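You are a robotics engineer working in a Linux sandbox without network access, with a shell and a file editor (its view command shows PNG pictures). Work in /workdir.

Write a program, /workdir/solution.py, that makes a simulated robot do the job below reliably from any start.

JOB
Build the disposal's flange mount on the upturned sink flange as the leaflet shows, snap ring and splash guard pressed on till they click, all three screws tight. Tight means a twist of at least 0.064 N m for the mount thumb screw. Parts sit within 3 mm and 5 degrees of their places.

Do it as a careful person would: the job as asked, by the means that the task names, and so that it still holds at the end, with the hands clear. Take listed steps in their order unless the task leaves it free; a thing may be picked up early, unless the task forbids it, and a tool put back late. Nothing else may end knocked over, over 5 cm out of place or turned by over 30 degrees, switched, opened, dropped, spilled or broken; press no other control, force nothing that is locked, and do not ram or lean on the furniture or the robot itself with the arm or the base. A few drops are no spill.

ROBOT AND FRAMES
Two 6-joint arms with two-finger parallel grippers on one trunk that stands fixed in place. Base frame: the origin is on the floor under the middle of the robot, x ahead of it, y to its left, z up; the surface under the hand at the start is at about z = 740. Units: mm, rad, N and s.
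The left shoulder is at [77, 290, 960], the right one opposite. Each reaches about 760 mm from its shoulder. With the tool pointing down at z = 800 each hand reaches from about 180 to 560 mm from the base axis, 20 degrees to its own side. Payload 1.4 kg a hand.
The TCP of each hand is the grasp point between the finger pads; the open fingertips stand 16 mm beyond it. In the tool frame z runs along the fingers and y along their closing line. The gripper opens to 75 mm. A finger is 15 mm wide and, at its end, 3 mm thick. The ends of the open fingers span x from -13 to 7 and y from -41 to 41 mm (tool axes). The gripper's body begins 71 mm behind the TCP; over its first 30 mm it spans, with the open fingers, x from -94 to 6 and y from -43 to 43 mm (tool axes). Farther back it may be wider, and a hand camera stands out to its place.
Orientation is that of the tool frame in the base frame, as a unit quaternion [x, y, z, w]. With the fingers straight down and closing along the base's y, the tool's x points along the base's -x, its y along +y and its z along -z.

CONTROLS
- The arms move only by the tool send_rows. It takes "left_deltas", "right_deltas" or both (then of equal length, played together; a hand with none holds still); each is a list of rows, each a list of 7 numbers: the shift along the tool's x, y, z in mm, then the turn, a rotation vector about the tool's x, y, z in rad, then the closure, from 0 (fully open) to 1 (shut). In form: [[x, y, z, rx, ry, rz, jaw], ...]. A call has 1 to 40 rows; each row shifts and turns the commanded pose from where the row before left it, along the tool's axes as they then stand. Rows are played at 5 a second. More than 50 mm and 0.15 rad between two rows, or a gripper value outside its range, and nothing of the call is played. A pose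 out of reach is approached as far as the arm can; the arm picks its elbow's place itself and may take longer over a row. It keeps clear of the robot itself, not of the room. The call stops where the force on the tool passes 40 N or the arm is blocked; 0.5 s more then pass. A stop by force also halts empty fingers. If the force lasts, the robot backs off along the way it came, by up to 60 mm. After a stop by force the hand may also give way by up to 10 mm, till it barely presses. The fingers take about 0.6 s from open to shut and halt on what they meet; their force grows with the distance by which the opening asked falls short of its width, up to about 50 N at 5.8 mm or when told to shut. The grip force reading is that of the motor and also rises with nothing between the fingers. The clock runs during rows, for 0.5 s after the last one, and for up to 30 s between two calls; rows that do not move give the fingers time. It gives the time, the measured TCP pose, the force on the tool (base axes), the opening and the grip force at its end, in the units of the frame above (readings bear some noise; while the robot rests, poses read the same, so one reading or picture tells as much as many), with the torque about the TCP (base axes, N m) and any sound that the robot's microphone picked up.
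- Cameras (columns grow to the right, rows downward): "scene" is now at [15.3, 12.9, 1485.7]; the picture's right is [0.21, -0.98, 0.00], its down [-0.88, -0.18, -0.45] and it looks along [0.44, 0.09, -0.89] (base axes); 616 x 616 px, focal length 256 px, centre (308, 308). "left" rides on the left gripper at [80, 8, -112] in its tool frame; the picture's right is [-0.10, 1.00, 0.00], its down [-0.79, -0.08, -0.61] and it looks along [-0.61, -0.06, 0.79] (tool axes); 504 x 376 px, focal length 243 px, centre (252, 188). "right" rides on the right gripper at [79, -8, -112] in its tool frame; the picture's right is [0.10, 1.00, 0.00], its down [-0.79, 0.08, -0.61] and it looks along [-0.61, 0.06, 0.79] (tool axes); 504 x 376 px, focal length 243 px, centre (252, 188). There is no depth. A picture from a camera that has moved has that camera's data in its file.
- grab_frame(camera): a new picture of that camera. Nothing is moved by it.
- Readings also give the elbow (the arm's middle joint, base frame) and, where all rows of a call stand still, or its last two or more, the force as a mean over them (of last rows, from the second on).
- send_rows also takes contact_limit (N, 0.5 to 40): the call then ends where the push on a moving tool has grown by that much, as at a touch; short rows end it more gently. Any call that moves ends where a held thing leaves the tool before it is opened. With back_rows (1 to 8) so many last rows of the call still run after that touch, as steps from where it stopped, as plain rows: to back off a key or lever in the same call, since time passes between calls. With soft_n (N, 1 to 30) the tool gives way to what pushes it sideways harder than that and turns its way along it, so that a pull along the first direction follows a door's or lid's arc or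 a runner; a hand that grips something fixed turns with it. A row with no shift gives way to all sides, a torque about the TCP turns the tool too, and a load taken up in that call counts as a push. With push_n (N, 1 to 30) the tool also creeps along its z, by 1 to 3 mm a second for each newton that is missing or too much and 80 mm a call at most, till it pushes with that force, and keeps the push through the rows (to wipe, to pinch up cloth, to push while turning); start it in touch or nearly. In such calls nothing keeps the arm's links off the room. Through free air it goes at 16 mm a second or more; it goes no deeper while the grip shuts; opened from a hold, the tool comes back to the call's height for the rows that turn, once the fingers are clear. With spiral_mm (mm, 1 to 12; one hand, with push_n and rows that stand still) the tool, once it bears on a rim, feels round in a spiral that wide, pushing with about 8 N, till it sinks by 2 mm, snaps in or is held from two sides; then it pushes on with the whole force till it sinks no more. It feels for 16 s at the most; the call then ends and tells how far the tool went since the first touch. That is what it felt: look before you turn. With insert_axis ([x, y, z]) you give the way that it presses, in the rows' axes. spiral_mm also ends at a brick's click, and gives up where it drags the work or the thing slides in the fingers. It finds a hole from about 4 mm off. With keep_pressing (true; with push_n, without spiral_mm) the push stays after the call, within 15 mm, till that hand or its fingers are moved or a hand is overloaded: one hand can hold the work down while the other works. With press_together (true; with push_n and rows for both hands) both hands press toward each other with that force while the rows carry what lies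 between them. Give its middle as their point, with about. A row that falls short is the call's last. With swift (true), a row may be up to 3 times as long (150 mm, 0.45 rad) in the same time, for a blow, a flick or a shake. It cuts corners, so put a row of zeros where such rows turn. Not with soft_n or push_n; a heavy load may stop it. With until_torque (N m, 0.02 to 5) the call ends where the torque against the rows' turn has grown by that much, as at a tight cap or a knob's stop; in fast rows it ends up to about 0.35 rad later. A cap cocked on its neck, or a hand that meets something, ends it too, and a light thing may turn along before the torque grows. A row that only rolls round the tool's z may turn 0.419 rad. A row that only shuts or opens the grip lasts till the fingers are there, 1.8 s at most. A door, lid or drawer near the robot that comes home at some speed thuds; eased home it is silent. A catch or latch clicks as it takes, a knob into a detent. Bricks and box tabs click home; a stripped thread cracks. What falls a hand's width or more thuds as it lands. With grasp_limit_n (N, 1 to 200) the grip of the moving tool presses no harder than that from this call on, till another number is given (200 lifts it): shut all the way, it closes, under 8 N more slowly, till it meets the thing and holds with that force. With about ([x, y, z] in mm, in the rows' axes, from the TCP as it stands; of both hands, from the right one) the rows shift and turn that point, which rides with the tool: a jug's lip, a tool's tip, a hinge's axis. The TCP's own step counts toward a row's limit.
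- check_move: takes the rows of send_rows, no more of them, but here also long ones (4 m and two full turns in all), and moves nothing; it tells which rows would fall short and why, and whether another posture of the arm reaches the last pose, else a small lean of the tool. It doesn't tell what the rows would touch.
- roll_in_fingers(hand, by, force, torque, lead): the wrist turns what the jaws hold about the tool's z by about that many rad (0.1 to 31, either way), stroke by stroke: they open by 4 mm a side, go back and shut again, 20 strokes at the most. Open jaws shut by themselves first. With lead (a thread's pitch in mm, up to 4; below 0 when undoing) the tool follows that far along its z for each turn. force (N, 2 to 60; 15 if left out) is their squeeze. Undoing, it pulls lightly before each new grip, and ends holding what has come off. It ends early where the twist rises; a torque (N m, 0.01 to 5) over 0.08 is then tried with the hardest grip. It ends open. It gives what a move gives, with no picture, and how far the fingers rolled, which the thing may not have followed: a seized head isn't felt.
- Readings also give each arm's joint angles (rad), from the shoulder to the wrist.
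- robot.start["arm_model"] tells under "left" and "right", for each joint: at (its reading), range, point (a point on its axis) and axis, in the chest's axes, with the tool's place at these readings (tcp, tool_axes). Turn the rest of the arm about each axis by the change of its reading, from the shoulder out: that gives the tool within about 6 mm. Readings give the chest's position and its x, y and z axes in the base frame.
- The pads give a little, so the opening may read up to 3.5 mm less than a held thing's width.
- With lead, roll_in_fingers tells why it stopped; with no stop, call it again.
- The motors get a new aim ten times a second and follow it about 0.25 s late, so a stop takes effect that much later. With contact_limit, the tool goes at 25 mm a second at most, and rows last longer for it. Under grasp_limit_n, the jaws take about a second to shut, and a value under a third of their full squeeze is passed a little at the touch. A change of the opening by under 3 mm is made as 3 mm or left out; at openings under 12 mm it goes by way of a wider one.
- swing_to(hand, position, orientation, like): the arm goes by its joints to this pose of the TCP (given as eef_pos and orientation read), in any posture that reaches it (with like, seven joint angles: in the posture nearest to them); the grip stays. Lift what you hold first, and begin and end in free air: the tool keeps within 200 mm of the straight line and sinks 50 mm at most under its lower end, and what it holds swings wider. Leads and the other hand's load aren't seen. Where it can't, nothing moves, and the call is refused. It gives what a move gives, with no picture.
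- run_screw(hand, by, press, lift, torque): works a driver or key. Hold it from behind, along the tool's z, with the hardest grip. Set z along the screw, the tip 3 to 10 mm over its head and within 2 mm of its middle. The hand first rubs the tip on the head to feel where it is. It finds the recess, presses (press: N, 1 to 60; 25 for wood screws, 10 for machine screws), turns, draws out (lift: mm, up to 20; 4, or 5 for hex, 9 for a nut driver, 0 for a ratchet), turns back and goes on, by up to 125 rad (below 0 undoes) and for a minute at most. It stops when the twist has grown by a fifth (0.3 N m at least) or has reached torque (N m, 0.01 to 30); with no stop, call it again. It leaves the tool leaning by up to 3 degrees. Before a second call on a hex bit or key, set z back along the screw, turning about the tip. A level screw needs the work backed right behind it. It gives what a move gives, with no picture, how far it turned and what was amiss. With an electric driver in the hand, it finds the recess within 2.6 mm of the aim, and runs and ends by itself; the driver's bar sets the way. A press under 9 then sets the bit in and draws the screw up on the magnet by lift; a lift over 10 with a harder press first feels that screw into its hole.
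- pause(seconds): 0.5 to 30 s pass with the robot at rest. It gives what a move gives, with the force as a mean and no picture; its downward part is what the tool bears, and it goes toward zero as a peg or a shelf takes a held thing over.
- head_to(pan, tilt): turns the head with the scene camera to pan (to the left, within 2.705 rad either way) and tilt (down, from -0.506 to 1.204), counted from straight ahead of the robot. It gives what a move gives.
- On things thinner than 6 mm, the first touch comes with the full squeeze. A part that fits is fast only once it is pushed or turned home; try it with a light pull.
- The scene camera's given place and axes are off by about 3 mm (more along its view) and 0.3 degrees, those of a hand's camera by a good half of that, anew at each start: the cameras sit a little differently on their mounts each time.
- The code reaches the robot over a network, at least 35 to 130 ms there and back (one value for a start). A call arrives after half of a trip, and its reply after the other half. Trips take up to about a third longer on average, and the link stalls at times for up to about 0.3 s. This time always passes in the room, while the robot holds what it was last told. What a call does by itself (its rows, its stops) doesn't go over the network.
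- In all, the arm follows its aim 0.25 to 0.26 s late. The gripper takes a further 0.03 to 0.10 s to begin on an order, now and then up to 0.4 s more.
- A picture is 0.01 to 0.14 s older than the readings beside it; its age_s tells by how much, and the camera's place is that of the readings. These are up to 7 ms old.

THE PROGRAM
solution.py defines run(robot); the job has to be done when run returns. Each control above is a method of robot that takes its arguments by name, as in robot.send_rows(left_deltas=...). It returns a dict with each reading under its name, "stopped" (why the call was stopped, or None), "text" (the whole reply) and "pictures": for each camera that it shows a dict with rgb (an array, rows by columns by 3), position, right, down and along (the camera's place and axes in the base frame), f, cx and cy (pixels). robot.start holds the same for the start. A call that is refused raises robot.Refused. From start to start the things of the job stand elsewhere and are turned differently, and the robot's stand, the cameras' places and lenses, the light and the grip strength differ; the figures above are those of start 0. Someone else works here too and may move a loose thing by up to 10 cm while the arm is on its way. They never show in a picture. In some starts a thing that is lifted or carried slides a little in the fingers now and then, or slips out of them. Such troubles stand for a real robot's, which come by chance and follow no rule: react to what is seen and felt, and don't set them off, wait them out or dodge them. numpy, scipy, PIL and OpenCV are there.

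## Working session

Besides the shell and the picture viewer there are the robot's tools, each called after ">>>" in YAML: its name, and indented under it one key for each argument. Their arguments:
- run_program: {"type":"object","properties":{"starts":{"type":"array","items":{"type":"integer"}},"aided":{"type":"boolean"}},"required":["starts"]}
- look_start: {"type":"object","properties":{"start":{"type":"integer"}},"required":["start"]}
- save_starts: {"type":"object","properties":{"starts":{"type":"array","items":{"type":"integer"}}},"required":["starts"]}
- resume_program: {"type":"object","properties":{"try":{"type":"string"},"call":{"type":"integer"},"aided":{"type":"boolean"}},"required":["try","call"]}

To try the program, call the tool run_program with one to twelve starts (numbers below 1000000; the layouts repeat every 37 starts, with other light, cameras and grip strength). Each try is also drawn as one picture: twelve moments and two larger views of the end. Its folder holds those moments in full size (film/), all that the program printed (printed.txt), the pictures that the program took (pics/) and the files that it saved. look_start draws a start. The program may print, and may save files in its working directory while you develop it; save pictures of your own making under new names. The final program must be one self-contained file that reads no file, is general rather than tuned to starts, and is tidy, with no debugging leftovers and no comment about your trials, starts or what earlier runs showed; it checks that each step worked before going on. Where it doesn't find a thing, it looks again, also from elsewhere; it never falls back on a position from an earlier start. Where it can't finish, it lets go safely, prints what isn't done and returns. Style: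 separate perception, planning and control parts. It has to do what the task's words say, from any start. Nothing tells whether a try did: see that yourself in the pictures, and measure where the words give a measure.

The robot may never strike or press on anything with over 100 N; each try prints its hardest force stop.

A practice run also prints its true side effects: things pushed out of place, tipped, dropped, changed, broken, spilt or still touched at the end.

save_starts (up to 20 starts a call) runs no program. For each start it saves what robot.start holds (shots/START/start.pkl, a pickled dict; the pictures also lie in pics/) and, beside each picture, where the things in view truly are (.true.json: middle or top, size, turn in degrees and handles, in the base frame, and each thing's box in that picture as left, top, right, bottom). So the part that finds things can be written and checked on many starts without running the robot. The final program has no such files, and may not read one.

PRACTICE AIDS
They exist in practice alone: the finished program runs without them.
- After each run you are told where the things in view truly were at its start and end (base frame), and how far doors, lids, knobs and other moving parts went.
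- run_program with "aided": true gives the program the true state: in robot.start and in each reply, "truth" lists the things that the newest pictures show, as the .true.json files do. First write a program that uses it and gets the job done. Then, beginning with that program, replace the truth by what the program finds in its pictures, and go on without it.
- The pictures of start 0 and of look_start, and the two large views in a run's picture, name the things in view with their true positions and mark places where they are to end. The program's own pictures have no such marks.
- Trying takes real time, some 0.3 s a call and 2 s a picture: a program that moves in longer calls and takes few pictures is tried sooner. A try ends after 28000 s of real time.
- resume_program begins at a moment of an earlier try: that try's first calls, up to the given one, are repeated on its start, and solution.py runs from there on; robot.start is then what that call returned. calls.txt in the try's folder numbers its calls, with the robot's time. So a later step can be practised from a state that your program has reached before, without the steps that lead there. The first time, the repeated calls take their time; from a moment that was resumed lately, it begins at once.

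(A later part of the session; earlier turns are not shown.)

View /workdir/m.png

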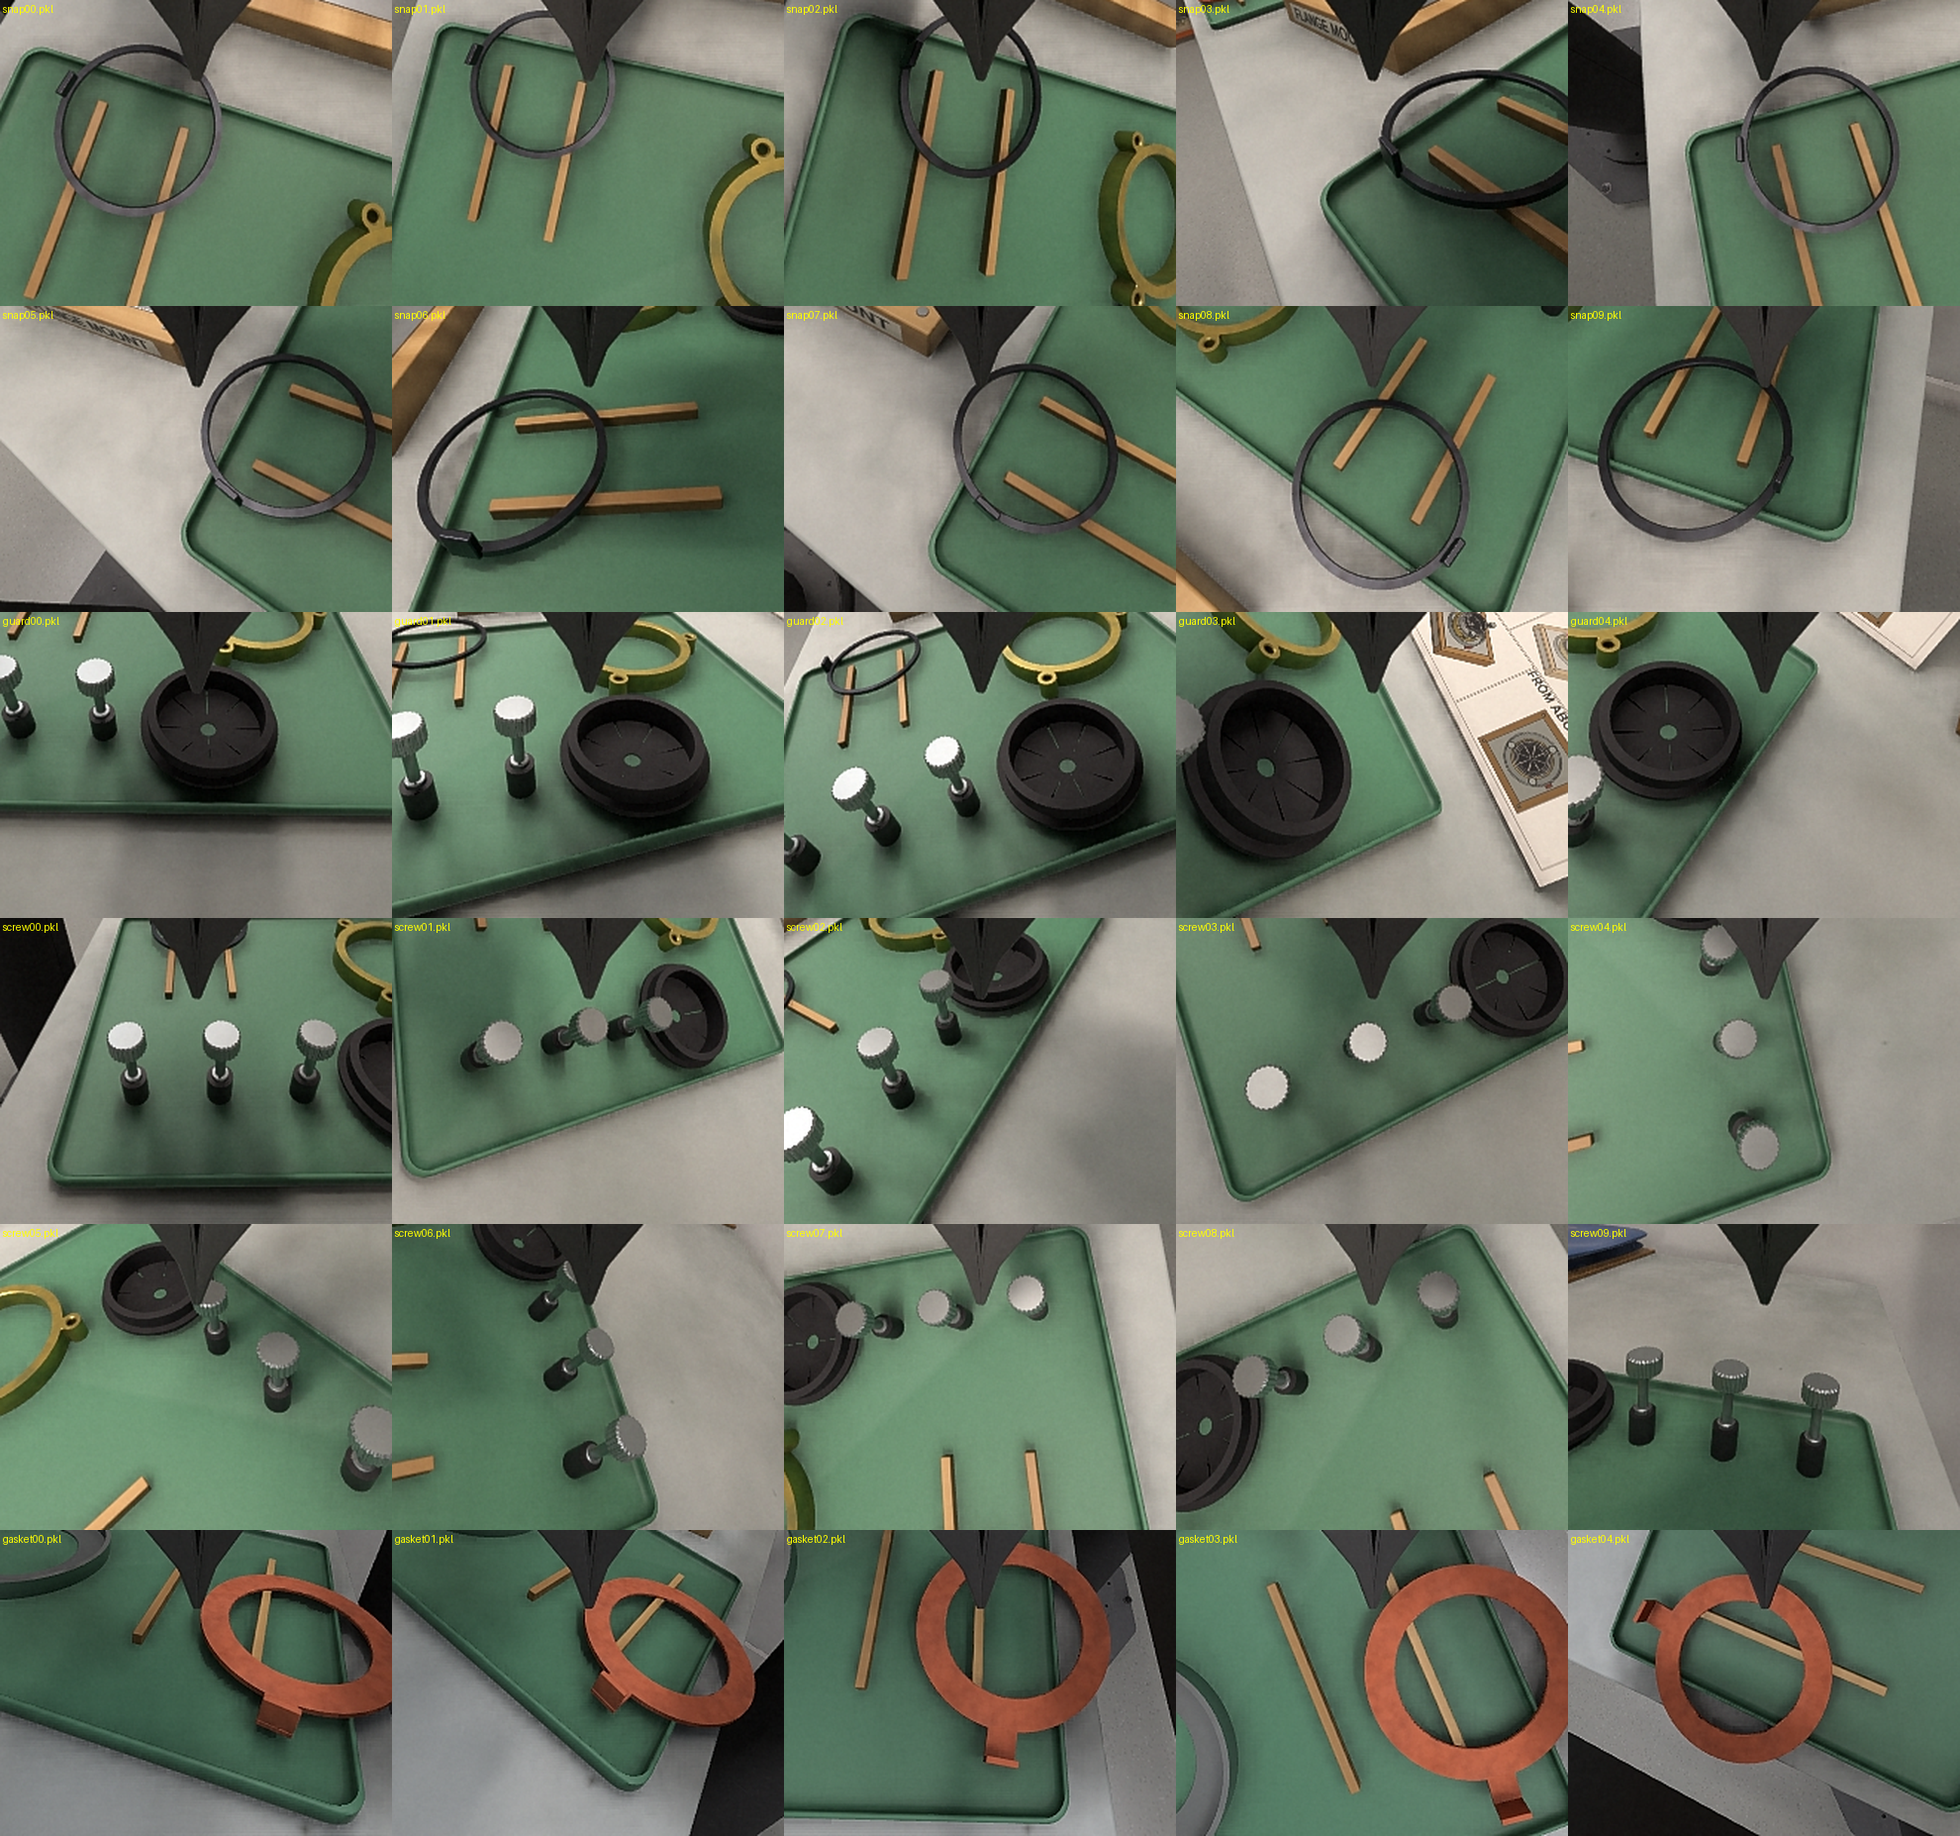

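```bash
cd /workdir; ls; ls dev runs; cat dev/base.py
```

```text
dev
m.png
m2.png
pics
runs
shots
solution.py
start0
dev:
base.py
cams0.pkl
cams1.pkl
e1.py
e2.py
e3.py
e4.py
e5.py
fit.py
kin.py
mont.py
pm.py
t.py
t2.py
tab.py
viz.py

runs:
002_start1
004_start0
005_start0
006_start26
007_start17
007_start36
007_start7
008_start17
008_start7
009_start17
009_start7
import numpy as np, pickle, json, time
from scipy.spatial.transform import Rotation as Rot
from PIL import Image
np.set_printoptions(precision=2, suppress=True, linewidth=160)
DOWN = np.diag([-1.0, 1.0, -1.0])
def rz(a): return Rot.from_euler('z', a, degrees=True).as_matrix()
def ry(a): return Rot.from_euler('y', a, degrees=True).as_matrix()
def rx(a): return Rot.from_euler('x', a, degrees=True).as_matrix()
def rv(v): return Rot.from_rotvec(v).as_matrix()
def lg(R): return Rot.from_matrix(R).as_rotvec()
def wrap(a): return (a + np.pi) % (2 * np.pi) - np.pi
CAM = {'left': np.array([80., 8, -112]), 'right': np.array([79., -8, -112])}
class Kin:
    def __init__(s, m, chest):
        s.idx = [i for i, a in enumerate(m['axis']) if np.linalg.norm(a) > 0.5]
        s.at = np.array(m['at'])[s.idx]; s.rng = np.array(m['range'])[s.idx]
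        s.pt = np.array(m['point'])[s.idx] + chest; s.ax = np.array(m['axis'])[s.idx]
        s.ax /= np.linalg.norm(s.ax, axis=1)[:, None]
        s.tcp = np.array(m['tcp']) + chest; s.R0 = Rot.from_matrix(np.array(m['tool_axes']).T).as_matrix()
        t = np.linalg.lstsq(np.c_[s.ax[4], -s.ax[5]], s.pt[5] - s.pt[4], rcond=None)[0]
        W = s.pt[4] + t[0] * s.ax[4]
        s.wrist = s.R0.T @ (W - s.tcp)
        n = s.ax[1]; u = np.cross(n, [0, 0, 1.]); s.phi0 = np.arctan2(u[1], u[0])
        pl = lambda v: complex(v @ u, v[2])
        s.sh = pl(s.pt[1] - s.pt[0]); s.l = [pl(s.pt[2] - s.pt[1]), pl(s.pt[3] - s.pt[2]), pl(W - s.pt[3])]
        s.a5 = pl(s.ax[4]); s.n0 = n
    def fk(s, q, jac=False):
        R = np.eye(3); t = np.zeros(3); P = []; A = []
        for i in range(6):
            P.append(R @ s.pt[i] + t); A.append(R @ s.ax[i])
            Ri = rv(s.ax[i] * (q[i] - s.at[i]))
            t = t + R @ (s.pt[i] - Ri @ s.pt[i]); R = R @ Ri
        p = R @ s.tcp + t
        if jac:
            A = np.array(A); P = np.array(P)
            return p, R @ s.R0, np.vstack([np.cross(A, p - P).T, A.T]), P, A
        return p, R @ s.R0
    def ik(s, p, R):
        W = p + R @ s.wrist - s.pt[0]
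        phi = np.arctan2(W[1], W[0]); u = np.array([np.cos(phi), np.sin(phi), 0]); n = np.array([-u[1], u[0], 0])
        z = R[:, 2]; z0 = s.R0[:, 2]; u0 = np.cross(s.n0, [0, 0, 1.])
        pitch = -np.angle(complex(z @ u, z[2]) / complex(z0 @ u0, z0[2]))
        P = complex(W @ u, W[2]) - s.sh - s.l[2] * np.exp(-1j * pitch)
        a, b, d = abs(s.l[0]), abs(s.l[1]), abs(P)
        if d >= a + b - 0.01 or d < 30: return None
        up = np.angle(P) + np.arccos((a * a + d * d - b * b) / (2 * a * d))
        fo = np.angle(P - a * np.exp(1j * up))
        d2 = -wrap(up - np.angle(s.l[0])); d3 = -wrap(fo - np.angle(s.l[1])) - d2; d4 = pitch - d2 - d3
        d1 = wrap(phi - s.phi0) * s.ax[0][2]
        Rw = rv(s.n0 * -pitch) @ rv(s.ax[0] * -d1) @ R
        zz = Rw[:, 2]; a5 = s.ax[4]
        d5 = np.arctan2(np.cross(z0, zz) @ a5, z0 @ zz)
        Rr = rv(a5 * -d5) @ Rw @ s.R0.T
        d6 = lg(Rr) @ s.ax[5]
        q = s.at + [d1, d2, d3, d4, d5, d6]; q[5] = wrap(q[5])
        return q
    def ok(s, p, R, m=0.05):
        q = s.ik(np.array(p, float), R)
        return q is not None and (q > s.rng[:, 0] + m).all() and (q < s.rng[:, 1] - m).all() and 0.45 < q[2] < 2.7
LOG = []
class Arm:
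    def __init__(s, robot, side):
        s.r, s.side = robot, side
        s.K = Kin(robot.start['arm_model'][side], np.array(robot.start['chest position']))
        s.read(robot.start)
        s.cp, s.cR = s.p.copy(), s.R.copy()
        s.jaw = min(1, max(0, 1 - s.w / 75))
    def read(s, d):
        s.last = d
        s.p = np.array(d[s.side + '_eef_pos']); s.R = Rot.from_quat(d[s.side + '_orientation']).as_matrix()
        s.f = np.array(d[s.side + '_contact_force']); s.w = d[s.side + '_gripper_width']; s.q = np.array(d[s.side + '_joint angles'])[s.K.idx]
    def send(s, poses, jaw=None, hold=0, verbose=True, **kw):
        if jaw is not None: s.jaw = jaw
        rows = []; p0, R0 = s.cp, s.cR
        for p, R in poses:
            rows.append([*map(float, R0.T @ (p - p0)), *map(float, lg(R0.T @ R)), float(s.jaw)]); p0, R0 = p, R
        rows += [[0, 0, 0, 0, 0, 0, float(s.jaw)]] * hold
        for i in range(0, len(rows), 40):
            d = s.r.send_rows(**{s.side + '_deltas': rows[i:i + 40]}, **kw)
            s.read(d)
            if d['stopped']: print('STOP', d['stopped']); break
        s.cp, s.cR = p0, R0
        extra = [l for l in d['text'].split('\n') if not l.startswith(('clock', 'left_', 'right_', 'chest', 'head pan', 'left joints allow', 'right joints allow'))]
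        if extra: print('   TEXT', extra)
        if d['stopped'] or 'push_n' in kw or 'soft_n' in kw or np.linalg.norm(s.p - s.cp) > 30: s.cp, s.cR = s.p.copy(), s.R.copy()
        qc = s.K.ik(s.cp, s.cR)
        LOG.append(dict(side=s.side, cp=s.cp, cR=s.cR, p=s.p, R=s.R, q=s.q, qc=qc, f=s.f, t=d['clock']))
        if verbose: print(s.side, 'cmd', p0, 'err', s.p - p0, 'rot', np.degrees(lg(s.R @ R0.T)), 'f', s.f, 'w', s.w, 'q', s.q, 'dq', None if qc is None else np.round((s.q - qc) * 1000), 't', d['clock'])
        return d
    def path(s, p, R, step=40, astep=0.12):
        q0, q1 = s.K.ik(s.cp, s.cR), s.K.ik(p, R)
        w = lg(s.cR.T @ R)
        if np.linalg.norm(w) > 1.5:
            n = int(max(np.abs(q1 - q0).max() / 0.07, np.linalg.norm(p - s.cp) / 25, 1)) + 1
            return [(s.cp + (p - s.cp) * k / n, s.K.fk(q0 + (q1 - q0) * k / n)[1] if k < n else R) for k in range(1, n + 1)]
        n = int(max(1, np.ceil(np.linalg.norm(p - s.cp) / step), np.ceil(np.linalg.norm(w) / astep)))
        return [(s.cp + (p - s.cp) * k / n, s.cR @ rv(w * k / n)) for k in range(1, n + 1)]
    def go(s, p, R=None, step=40, astep=0.12, **kw):
        p = np.array(p, float); R = s.cR if R is None else R
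        if not s.K.ok(p, R): print('UNREACHABLE', p); return None
        ps = s.path(p, R, step, astep)
        if not all(s.K.ok(*x, 0.0) for x in ps[1:]): print('PATH UNREACHABLE', p); return None
        return s.send(ps, **kw)
    def hop(s, p, R, z=880):
        if not s.K.ok(p, R): print('UNREACHABLE', p); return None
        if np.linalg.norm(p[:2] - s.cp[:2]) > 60:
            s.go(np.r_[s.cp[:2], max(s.cp[2], z)], verbose=False); s.go(np.r_[p[:2], max(p[2], z)], R, verbose=False)
        return s.go(p, R, hold=1)
    def shot(s, name=None):
        d = s.r.grab_frame(camera=s.side)
        d.update(side=s.side, p=s.p, R=s.R, q=s.q, cp=s.cp, cR=s.cR, w=s.w, nlog=len(LOG))
        if name: pickle.dump(d, open(name + '.pkl', 'wb'))
        return d
def views(A, name, c, lst, ang=20):
    for j, (yaw, pitch, dist) in enumerate(lst):
        Rt = rz(yaw) @ ry(-pitch) @ DOWN
        ray = Rt @ np.array([-np.sin(np.radians(ang)), 0, np.cos(np.radians(ang))])
        p = np.array(c) - dist * ray - Rt @ CAM[A.side]
        if A.hop(p, Rt): A.shot('%s%d' % (name, j))
def truth(d, name):
    return [t for t in d['truth'] if t['name'] == name]
```

```bash
cd /workdir; cat dev/fit.py; cat dev/viz.py; cat dev/pm.py; cat dev/mont.py; cat dev/e5.py
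```

```text
import cv2, numpy as np
from scipy.optimize import least_squares
OPEN = np.array([(188,160),(165,190),(95,252),(82,274),(130,345),(150,376),(370,376),(410,335),(446,276),(412,230),(340,175),(317,149),(313,165),(328,262),(258,268),(258,300),(194,300),(194,175)], float)
SHUT = np.array([(250,155),(238,182),(188,245),(148,278),(130,345),(150,376),(385,376),(398,335),(385,290),(312,238),(264,182),(253,155),(250,170),(252,262),(252,268),(252,300),(252,300),(252,170)], float)
def hand_mask(side, w, grow=5):
    poly = SHUT + (OPEN - SHUT) * w / 75
    if side == 'right': poly = poly * [-1, 1] + [504, 0]
    m = np.zeros((376, 504), np.uint8); cv2.fillPoly(m, [np.round(poly).astype(np.int32)], 1)
    return cv2.dilate(m, cv2.getStructuringElement(cv2.MORPH_ELLIPSE, (2 * grow + 1,) * 2))
class View:
    def __init__(s, d):
        p = d['pic']; s.d = d; s.rgb = p['rgb']; s.R, s.t = campose(p); s.f = p['f']
        im = cv2.GaussianBlur(s.rgb.astype(np.float32), (0, 0), 0.6)
        tot = im.sum(2) + 30
        s.ch = np.dstack([im.mean(2) / 255, (im[..., 0] - im[..., 2]) / tot, (im[..., 1] - .5 * im[..., 0] - .5 * im[..., 2]) / tot]).astype(np.float32)
        s.bad = hand_mask(d['side'], d['w']); s.bad[:3] = s.bad[-3:] = 1; s.bad[:, :3] = s.bad[:, -3:] = 1
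    def free(s, uv):
        i = np.clip(uv.astype(int), 0, [503, 375]); return s.bad[i[:, 1], i[:, 0]] == 0
def circle(r, z, c=(0, 0), n=None, w=None, face='top', inner=False):
    n = n or max(12, int(r * 2))
    a = np.arange(n) * 2 * np.pi / n; e = np.c_[np.cos(a), np.sin(a), 0 * a]
    return dict(P=r * e + [c[0], c[1], z], T=np.c_[-e[:, 1], e[:, 0], 0 * a], N=-e if inner else e, w=w, face=face)
def line(a, b, N, n=20, w=None, face='top'):
    a, b = np.array(a, float), np.array(b, float); s = (np.arange(n)[:, None] + 1) / (n + 1)
    return dict(P=a + s * (b - a), T=np.tile((b - a) / np.linalg.norm(b - a), (n, 1)), N=np.tile(np.array(N, float), (n, 1)), w=w, face=face)
def square(h, z, hy=None, **k):
    hy = hy or h
    return [line([h, -hy, z], [h, hy, z], [1, 0, 0], **k), line([-h, -hy, z], [-h, hy, z], [-1, 0, 0], **k), line([-h, hy, z], [h, hy, z], [0, 1, 0], **k), line([-h, -hy, z], [h, -hy, z], [0, -1, 0], **k)]
def join(cs):
    m = {k: np.vstack([c[k] for c in cs]) for k in 'PTN'}
    m['W'] = np.vstack([np.tile(c['w'] if c['w'] is not None else [0, 0, 0], (len(c['P']), 1)) for c in cs]).astype(float)
    m['face'] = np.concatenate([[c['face']] * len(c['P']) for c in cs]); m['id'] = np.concatenate([[i] * len(c['P']) for i, c in enumerate(cs)])
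    return m
def hidden(P, eye, rings, eps=0.3):
    out = np.zeros(len(P), bool); D = eye - P
    for cx, cy, ri, ro, z0, z1 in rings:
        dz = np.where(np.abs(D[:, 2]) < 1e-6, 1e-6, D[:, 2])
        ta, tb = (z0 + eps - P[:, 2]) / dz, (z1 - eps - P[:, 2]) / dz
        t0, t1 = np.maximum(np.minimum(ta, tb), 0), np.minimum(np.maximum(ta, tb), 1)
        p = P[:, :2] - [cx, cy]; d = D[:, :2]
        tm = np.clip(-(p * d).sum(1) / ((d * d).sum(1) + 1e-9), t0, t1)
        rad = lambda t: np.linalg.norm(p + d * t[:, None], axis=1)
        out |= (t1 > t0) & (rad(tm) < ro - eps) & (np.maximum(rad(t0), rad(t1)) > ri + eps)
    return out
def measure(v, m, rings, Ro, to, Rc, tc, sigma):
    eye = Ro.T @ (tc - to)
    facing = ((eye - m['P']) * m['N']).sum(1) / np.linalg.norm(eye - m['P'], axis=1)
    ok = ~hidden(m['P'], eye, rings) & np.where(m['face'] == 'bottom', facing > 0.03, np.where(m['face'] == 'sil', facing < 0, True))
    X = m['P'] @ Ro.T + to
    uv = proj(Rc, tc, X, v.f); tt = proj(Rc, tc, X + m['T'] @ Ro.T * .1, v.f) - uv; out = proj(Rc, tc, X + m['N'] @ Ro.T * .1, v.f) - uv
    n = tt[:, ::-1] * [1, -1]; n /= np.linalg.norm(n, axis=1)[:, None]; n *= np.sign((n * out).sum(1))[:, None]
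    ok &= v.free(uv) & (((X - tc) @ Rc)[:, 2] > 20)
    i = np.nonzero(ok)[0]
    if len(i) == 0: return i, uv[i], n[i], np.zeros(0)
    ss = np.arange(-np.ceil(2.5 * sigma) - 1.5, np.ceil(2.5 * sigma) + 1.6, 0.5)
    G = (uv[i, None] + ss[None, :, None] * n[i, None] - 0.5).astype(np.float32)
    tn = (n[i][:, ::-1] * [1, -1])[:, None].astype(np.float32)
    pr = sum(cv2.remap(v.ch, G + k * tn, None, cv2.INTER_CUBIC, borderMode=cv2.BORDER_REPLICATE) for k in (-1, 0, 1)) / 3
    g = pr[:, :-2] - pr[:, 2:]; ss = ss[1:-1]
    W = m['W'][i]
    r = np.where(W.any(1)[:, None], (g * W[:, None]).sum(2), np.linalg.norm(g, axis=2))
    pk = (r[:, 1:-1] >= r[:, :-2]) & (r[:, 1:-1] > r[:, 2:]) & (r[:, 1:-1] > 0.012)
    sc = np.where(pk, np.sqrt(np.abs(r[:, 1:-1])) * np.exp(-.5 * (ss[1:-1] / sigma) ** 2), 0)
    j = sc.argmax(1) + 1; k = np.arange(len(i)); good = sc.max(1) > 0
    a, b, c = r[k, j - 1], r[k, j], r[k, j + 1]
    s = ss[j] + 0.25 * (a - c) / np.minimum(a - 2 * b + c, -1e-9)
    return i[good], (uv[i] + s[:, None] * n[i])[good], n[i][good], np.minimum(1, b / 0.04)[good]
def fit(views, model, x0, pose, cam, sigmas=(4, 2.5, 1.5, 1, 1), prior=None):
    x = np.array(x0, float)
    for sg in sigmas:
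        m, rings = model(x)
        M = [measure(v, m, rings, *pose(x, k), *cam(x, k), sg) for k, v in enumerate(views)]
        def res(x):
            m, _ = model(x); out = []
            for k, (i, uv, n, w) in enumerate(M):
                Ro, to = pose(x, k)
                out.append(((proj(*cam(x, k), m['P'][i] @ Ro.T + to, views[k].f) - uv) * n).sum(1) * w)
            return np.concatenate(out + ([prior(x)] if prior else []))
        r = least_squares(res, x, loss='cauchy', f_scale=max(0.3, sg * 0.3), x_scale='jac', max_nfev=8); x = r.x
    return x, r, M
import cv2, pickle, numpy as np
from PIL import Image
def load(f):
    d = pickle.load(open(f, 'rb')); d['pic'] = list(d['pictures'].values())[0]; return d
def campose(p):
    R = np.c_[p['right'], p['down'], p['along']]; U, _, V = np.linalg.svd(R); return U @ V, np.array(p['position'], float)
def proj(R, t, X, f=243.1, c=(252, 188)):
    Y = (X - t) @ R; return Y[:, :2] / Y[:, 2:] * f + c
def draw(rgb, pts, sc=2, col=(255, 0, 255), im=None):
    if im is None: im = cv2.resize(rgb, None, fx=sc, fy=sc, interpolation=cv2.INTER_CUBIC)
    for u, v in pts:
        if abs(u) < 2000 and abs(v) < 2000: cv2.circle(im, (int((u * sc - .5) * 16), int((v * sc - .5) * 16)), 12, col, -1, cv2.LINE_AA, 4)
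    return im
def sheet(ims, cols, out='m.png', rot=True):
    H = max(m.shape[0] for m in ims); W = max(m.shape[1] for m in ims)
    o = np.zeros((H * ((len(ims) + cols - 1) // cols), W * cols, 3), np.uint8)
    for i, m in enumerate(ims):
        m = m[::-1, ::-1] if rot else m
        o[(i // cols) * H:(i // cols) * H + m.shape[0], (i % cols) * W:(i % cols) * W + m.shape[1]] = m
    Image.fromarray(o).save(out)
import sys,pickle
from PIL import Image, ImageDraw
out,cols,sc=sys.argv[1],int(sys.argv[2]),float(sys.argv[3]); fs=sys.argv[4:]
crop=None
if fs[0].startswith('crop='): crop=tuple(map(int,fs[0][5:].split(','))); fs=fs[1:]
ims=[]
for f in fs:
    d=pickle.load(open(f,'rb'))
    m=Image.fromarray(list(d['pictures'].values())[0]['rgb'])
    if m.size==(504,376): m=m.rotate(180)
    if crop: m=m.crop(crop)
    m=m.resize((int(m.size[0]*sc),int(m.size[1]*sc)),Image.LANCZOS)
    ImageDraw.Draw(m).text((3,3),f.split('/')[-1],fill=(255,255,0))
    ims.append(m)
W=max(m.size[0] for m in ims);H=max(m.size[1] for m in ims)
o=Image.new('RGB',(W*cols,H*((len(ims)+cols-1)//cols)))
for i,m in enumerate(ims): o.paste(m,((i%cols)*W,(i//cols)*H))
o.save(out)
import sys
from PIL import Image, ImageDraw
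# usage: mont.py out cols scale files...
out,cols,sc=sys.argv[1],int(sys.argv[2]),float(sys.argv[3]); fs=sys.argv[4:]
ims=[]
for f in fs:
    m=Image.open(f).convert('RGB')
    if m.size==(504,376): m=m.rotate(180)
    m=m.resize((int(m.size[0]*sc),int(m.size[1]*sc)),Image.LANCZOS)
    ImageDraw.Draw(m).text((3,3),'/'.join(f.split('/')[-3::2]),fill=(255,255,0))
    ims.append(m)
W=max(m.size[0] for m in ims);H=max(m.size[1] for m in ims)
o=Image.new('RGB',(W*cols,H*((len(ims)+cols-1)//cols)))
for i,m in enumerate(ims): o.paste(m,((i%cols)*W,(i//cols)*H))
o.save(out)
import sys
def orbit(A, name, c, n, rng, dist=(170, 230), zmin=800):
    poses = []
    for _ in range(20000):
        if len(poses) == n: break
        Rt = rv(np.r_[rng.normal(0, 0.4, 2), 0] + [0, -0.25, 0]) @ rz(rng.uniform(-120, 120)) @ DOWN
        a, b = np.radians(rng.uniform(16, 26)), np.radians(rng.uniform(-20, 20))
        ray = Rt @ np.array([-np.sin(a), np.sin(b), np.cos(a)])
        p = c - rng.uniform(*dist) * ray - Rt @ CAM[A.side]
        cam = p + Rt @ CAM[A.side]
        if p[2] > zmin and p[0] > 230 and cam[0] > 210 and cam[2] > 860 and -ray[2] > 0.45 and -Rt[2, 2] > 0.6 and A.K.ok(p, Rt, 0.12): poses.append((p, Rt))
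    poses.sort(key=lambda x: A.K.ik(*x)[5])
    for k, (p, Rt) in enumerate(poses):
        A.go(np.r_[A.cp[:2], max(A.cp[2], 850)])
        if A.go(np.r_[p[:2], max(p[2], 850)], Rt) and A.go(p, Rt, hold=1): A.shot('%s%02d' % (name, k))
def run(robot):
    sys.stdout = open('out.txt', 'w')
    L, R = Arm(robot, 'left'), Arm(robot, 'right')
    rng = np.random.default_rng(1)
    T = lambda n: np.array(truth(robot.start, n)[0]['centre'])
    pickle.dump(robot.start, open('start.pkl', 'wb'))
    L.go([300, 300, 950], DOWN, jaw=1); R.go([300, -300, 950], DOWN, jaw=1)
    orbit(L, 'gasket', T('fiber gasket'), 10, rng, (190, 250))
    orbit(L, 'backup', T('backup ring'), 10, rng, (200, 260))
    orbit(L, 'ltray', T('backup ring tray'), 6, rng, (330, 420))
    L.go([300, 300, 950], DOWN)
    orbit(R, 'mount', T('mounting ring'), 10, rng, (175, 220))
    orbit(R, 'snap', T('snap ring'), 10, rng, (170, 220), 805)
    orbit(R, 'guard', T('splash guard'), 10, rng, (170, 230), 835)
    sc = sorted([t['centre'] for t in truth(robot.start, 'mount thumb screw')])
    orbit(R, 'screw', np.array(sc[1]), 10, rng, (170, 230), 835)
    orbit(R, 'rtray', T('mounting ring tray'), 6, rng, (330, 420))
    sys.stdout.close(); sys.stdout = sys.__stdout__
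```

```bash
cd /workdir; cat dev/t2.py; cat dev/t.py | head -80; ls runs/009_start7 runs/006_start26 | head -150; cat shots/7/pics/*left*.true.json | head -60
```

```text
exec(open('dev/base.py').read()); exec(open('dev/viz.py').read()); exec(open('dev/fit.py').read())
C=pickle.load(open('dev/cams1.pkl','rb'))
for key in ('start7/left','start7/right','start17/left','start17/right','start36/left','start36/right'):
    fs=[f for f in C if key in f]; D=[load(f) for f in fs]; side=D[0]['side']
    st=pickle.load(open(fs[0].rsplit('/',1)[0]+'/start.pkl','rb')); K=Kin(st['arm_model'][side],np.array(st['chest position']))
    Q=[K.ik(d['p'],d['R']) for d in D]
    J=[K.fk(q,True) for q in Q]
    tr=truth(D[0],'upturned sink flange')[0]; c=np.array([*tr['centre'][:2],740.])
    def res(x,full):
        out=[]
        for f,d,q,j in zip(fs,D,Q,J):
            Rc,tc=campose(d['pic']); p0,R0=j[:2]
            dq=x[:6]/100
            if full:
                P,A=j[3],j[4]
                com=[(P[1]+P[2])/2,(P[2]+P[3])/2,P[3],P[4],p0+R0@[-35,0,-100]]; ms=[1.3,1.0,.4,.4,.8]; first=[1,2,3,4,5]
                tau=np.array([sum(A[i]@np.cross(cc-P[i],[0,0,-9.81e-3*m]) for cc,m,ff in zip(com,ms,first) if ff>=i) for i in range(6)])
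                dq=dq+tau*x[15:21]/1000+np.tanh((K.ik(d['cp'],d['cR'])-q)/0.004)*x[21:27]/1000
            p1,R1=K.fk(q+dq)
            Rm=R1@R0.T@Rc@rv(x[6:9]/300); tm=p1+R1@(R0.T@(tc-p0)+x[9:12])
            Rb=rz(x[14]); Rt=Rb@C[f][0]; tt=Rb@(C[f][1]-c)+c+[x[12],x[13],0]
            Pn=c+[0,0,50]; e=Rm@(Rt.T@(Pn-tt))+tm-Pn
            out.append(np.r_[e,lg(Rm@Rt.T)*200])
        return np.r_[np.ravel(out),x[6:15]*0.3,x[15:]*0.01]
    for full in (0,1):
        r=least_squares(res,np.zeros(27),args=(full,),loss='soft_l1'); x=r.x; E=r.fun[:6*len(fs)].reshape(-1,6)
        print(key,'off deg',np.degrees(x[:6]/100),'mount',x[6:12],'board',x[12:15],'\n     ',x[15:21],x[21:27],'rms',E.std(0))
exec(open('dev/base.py').read()); exec(open('dev/viz.py').read()); exec(open('dev/fit.py').read())
import functools
WOOD=[0,1,0]
@functools.lru_cache(64)
def board(g):
    h,a,t,ri,gr,top,f,gz=g
    cs=square(100,h,w=WOOD,face='sil')+square(a,h+t,w=[0,-1,0],face='sil')+square(a,h,w=[0,-1,0],face='bottom')+[circle(ri,top,inner=True,w=[1,0,0],n=80)]
    cs+=[circle(gr,gz+.8,w=[1,0,0],face='bottom'),circle(gr,gz-.8,w=[-1,0,0],face='bottom')][:0]
    return join(cs),[(0,0,ri,42,h,top)]
G=np.array([30,82,2,39,42,74,243.1,55.])
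C=pickle.load(open('dev/cams0.pkl','rb'))
out={}
for f in C:
    v=View(load(f)); t=truth(v.d,'upturned sink flange')[0]
    Ro,to=rz(t['yaw']),np.array([*t['centre'][:2],740.])
    cam=lambda x,k:(C[f][0]@rv(x[:3]/300),C[f][1]+x[3:])
    x,r,M=fit([v],lambda x:board(tuple(G)),np.zeros(6),lambda x,k:(Ro,to),cam,(3,2,1.5,1,1))
    out[f]=cam(x,0)+(np.median(np.abs(r.fun)),)
print(np.sort([o[2] for o in out.values()])[::10])
pickle.dump(out,open('dev/cams1.pkl','wb'))
C=out
for key in ('start7/left','start7/right','start17/left','start17/right','start36/left','start36/right'):
    fs=[f for f in C if key in f][::2]
    V=[View(load(f)) for f in fs]; t=truth(V[0].d,'upturned sink flange')[0]
    Ro,to=rz(t['yaw']),np.array([*t['centre'][:2],740.])
    def cam(x,k):
        V[k].f=x[6]
        return (C[fs[k]][0]@rv(x[8+6*k:11+6*k]/300),C[fs[k]][1]+x[11+6*k:14+6*k])
    x,r,M=fit(V,lambda x:board(tuple(x[:8])),np.r_[G,np.zeros(6*len(V))],lambda x,k:(Ro,to),cam,(1.5,1,1),prior=lambda x:np.r_[(x[5]-74)*10,x[7]-60,x[4]-42])
    print(key,x[:8],np.median(np.abs(r.fun)))
runs/006_start26:
calls.txt
film
film.png
guard0.pkl
guard1.pkl
guard2.pkl
guard3.pkl
leaf0.pkl
leaf1.pkl
leaf10.pkl
leaf2.pkl
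leaf3.pkl
leaf4.pkl
leaf5.pkl
leaf6.pkl
leaf7.pkl
leaf8.pkl
leaf9.pkl
log.pkl
mount0.pkl
mount1.pkl
mount2.pkl
mount3.pkl
mount4.pkl
pics
printed.txt
screw0.pkl
screw1.pkl
screw2.pkl
screw3.pkl
snap0.pkl
snap1.pkl
snap2.pkl
snap4.pkl
solution.py

runs/009_start7:
backup00.pkl
backup01.pkl
backup02.pkl
backup03.pkl
backup04.pkl
backup05.pkl
backup06.pkl
backup07.pkl
backup08.pkl
backup09.pkl
calls.txt
film
film.png
gasket00.pkl
gasket01.pkl
gasket02.pkl
gasket03.pkl
gasket04.pkl
gasket05.pkl
gasket06.pkl
gasket07.pkl
gasket08.pkl
gasket09.pkl
guard00.pkl
guard01.pkl
guard02.pkl
guard03.pkl
guard04.pkl
guard05.pkl
guard06.pkl
guard07.pkl
guard08.pkl
guard09.pkl
ltray00.pkl
ltray01.pkl
ltray02.pkl
ltray03.pkl
ltray04.pkl
ltray05.pkl
mount00.pkl
mount01.pkl
mount02.pkl
mount03.pkl
mount04.pkl
mount05.pkl
mount06.pkl
mount07.pkl
mount08.pkl
mount09.pkl
out.txt
pics
printed.txt
rtray00.pkl
rtray01.pkl
rtray02.pkl
rtray03.pkl
rtray04.pkl
rtray05.pkl
screw00.pkl
screw01.pkl
screw02.pkl
screw03.pkl
screw04.pkl
screw05.pkl
screw06.pkl
screw07.pkl
screw08.pkl
screw09.pkl
snap00.pkl
snap01.pkl
snap02.pkl
snap03.pkl
snap04.pkl
snap05.pkl
snap06.pkl
snap07.pkl
snap08.pkl
snap09.pkl
solution.py
start.pkl
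{"time_s": 0.0, "things": [{"name": "upturned sink flange", "centre": [368.0, 29.0, 777.0], "size": [200.0, 200.0, 74.0], "yaw": -78.0, "tilt": 0, "foot_top_z": [740.0, 814.0], "box": [0, 70, 101, 225]}, {"name": "fiber gasket", "centre": [227.0, 335.0, 760.0], "size": [136.0, 120.0, 16.0], "yaw": 81.0, "tilt": 1, "foot_top_z": [750.0, 769.0], "box": [108, 0, 233, 85]}, {"name": "backup ring", "centre": [439.0, 296.0, 750.0], "size": [137.0, 137.0, 13.0], "yaw": -92.0, "tilt": 0, "foot_top_z": [744.0, 757.0], "box": [141, 143, 227, 214]}, {"name": "mounting ring", "centre": [462.0, -207.0, 752.0], "size": [112.0, 114.0, 16.0], "yaw": -89.0, "tilt": 0, "foot_top_z": [744.0, 760.0]}, {"name": "snap ring", "centre": [329.0, -178.0, 756.0], "size": [96.0, 94.0, 15.0], "yaw": 177.0, "tilt": 5, "foot_top_z": [743.0, 768.0]}, {"name": "mount thumb screw", "centre": [252.0, -327.0, 773.0], "size": [20.0, 20.0, 50.0], "yaw": -89.0, "tilt": 0, "foot_top_z": [747.0, 798.0]}, {"name": "mount thumb screw", "centre": [302.0, -326.0, 773.0], "size": [20.0, 20.0, 50.0], "yaw": -89.0, "tilt": 0, "foot_top_z": [747.0, 798.0]}, {"name": "mount thumb screw", "centre": [352.0, -324.0, 773.0], "size": [20.0, 20.0, 50.0], "yaw": -89.0, "tilt": 0, "foot_top_z": [747.0, 798.0]}, {"name": "splash guard", "centre": [416.0, -321.0, 754.0], "size": [85.0, 85.0, 21.0], "yaw": -89.0, "tilt": 0, "foot_top_z": [744.0, 765.0]}, {"name": "backup ring tray", "centre": [364.0, 298.0, 746.0], "size": [250.0, 330.0, 12.0], "yaw": -92.0, "tilt": 0, "foot_top_z": [740.0, 752.0], "box": [26, 0, 262, 220]}, {"name": "mounting ring tray", "centre": [375.0, -249.0, 751.0], "size": [250.0, 330.0, 22.0], "yaw": -89.0, "tilt": 0, "foot_top_z": [740.0, 762.0]}]}
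```

View /workdir/start0/pics/000_scene.png

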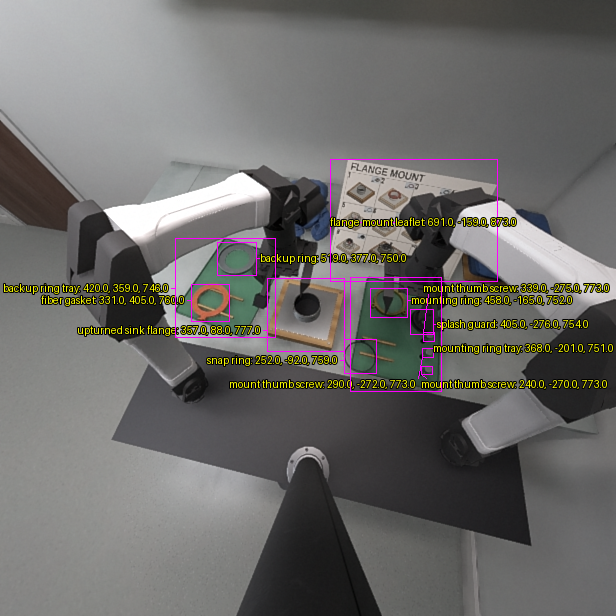

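```bash
cd /workdir; python3 dev/pm.py m.png 2 2 runs/006_start26/leaf{1,4,7,9}.pkl; python3 dev/pm.py m2.png 3 1.3 runs/009_start17/{mount01,mount05,snap02,snap06,guard03,guard07,screw02,screw06,rtray02}.pkl
```

```text
(no output)
```

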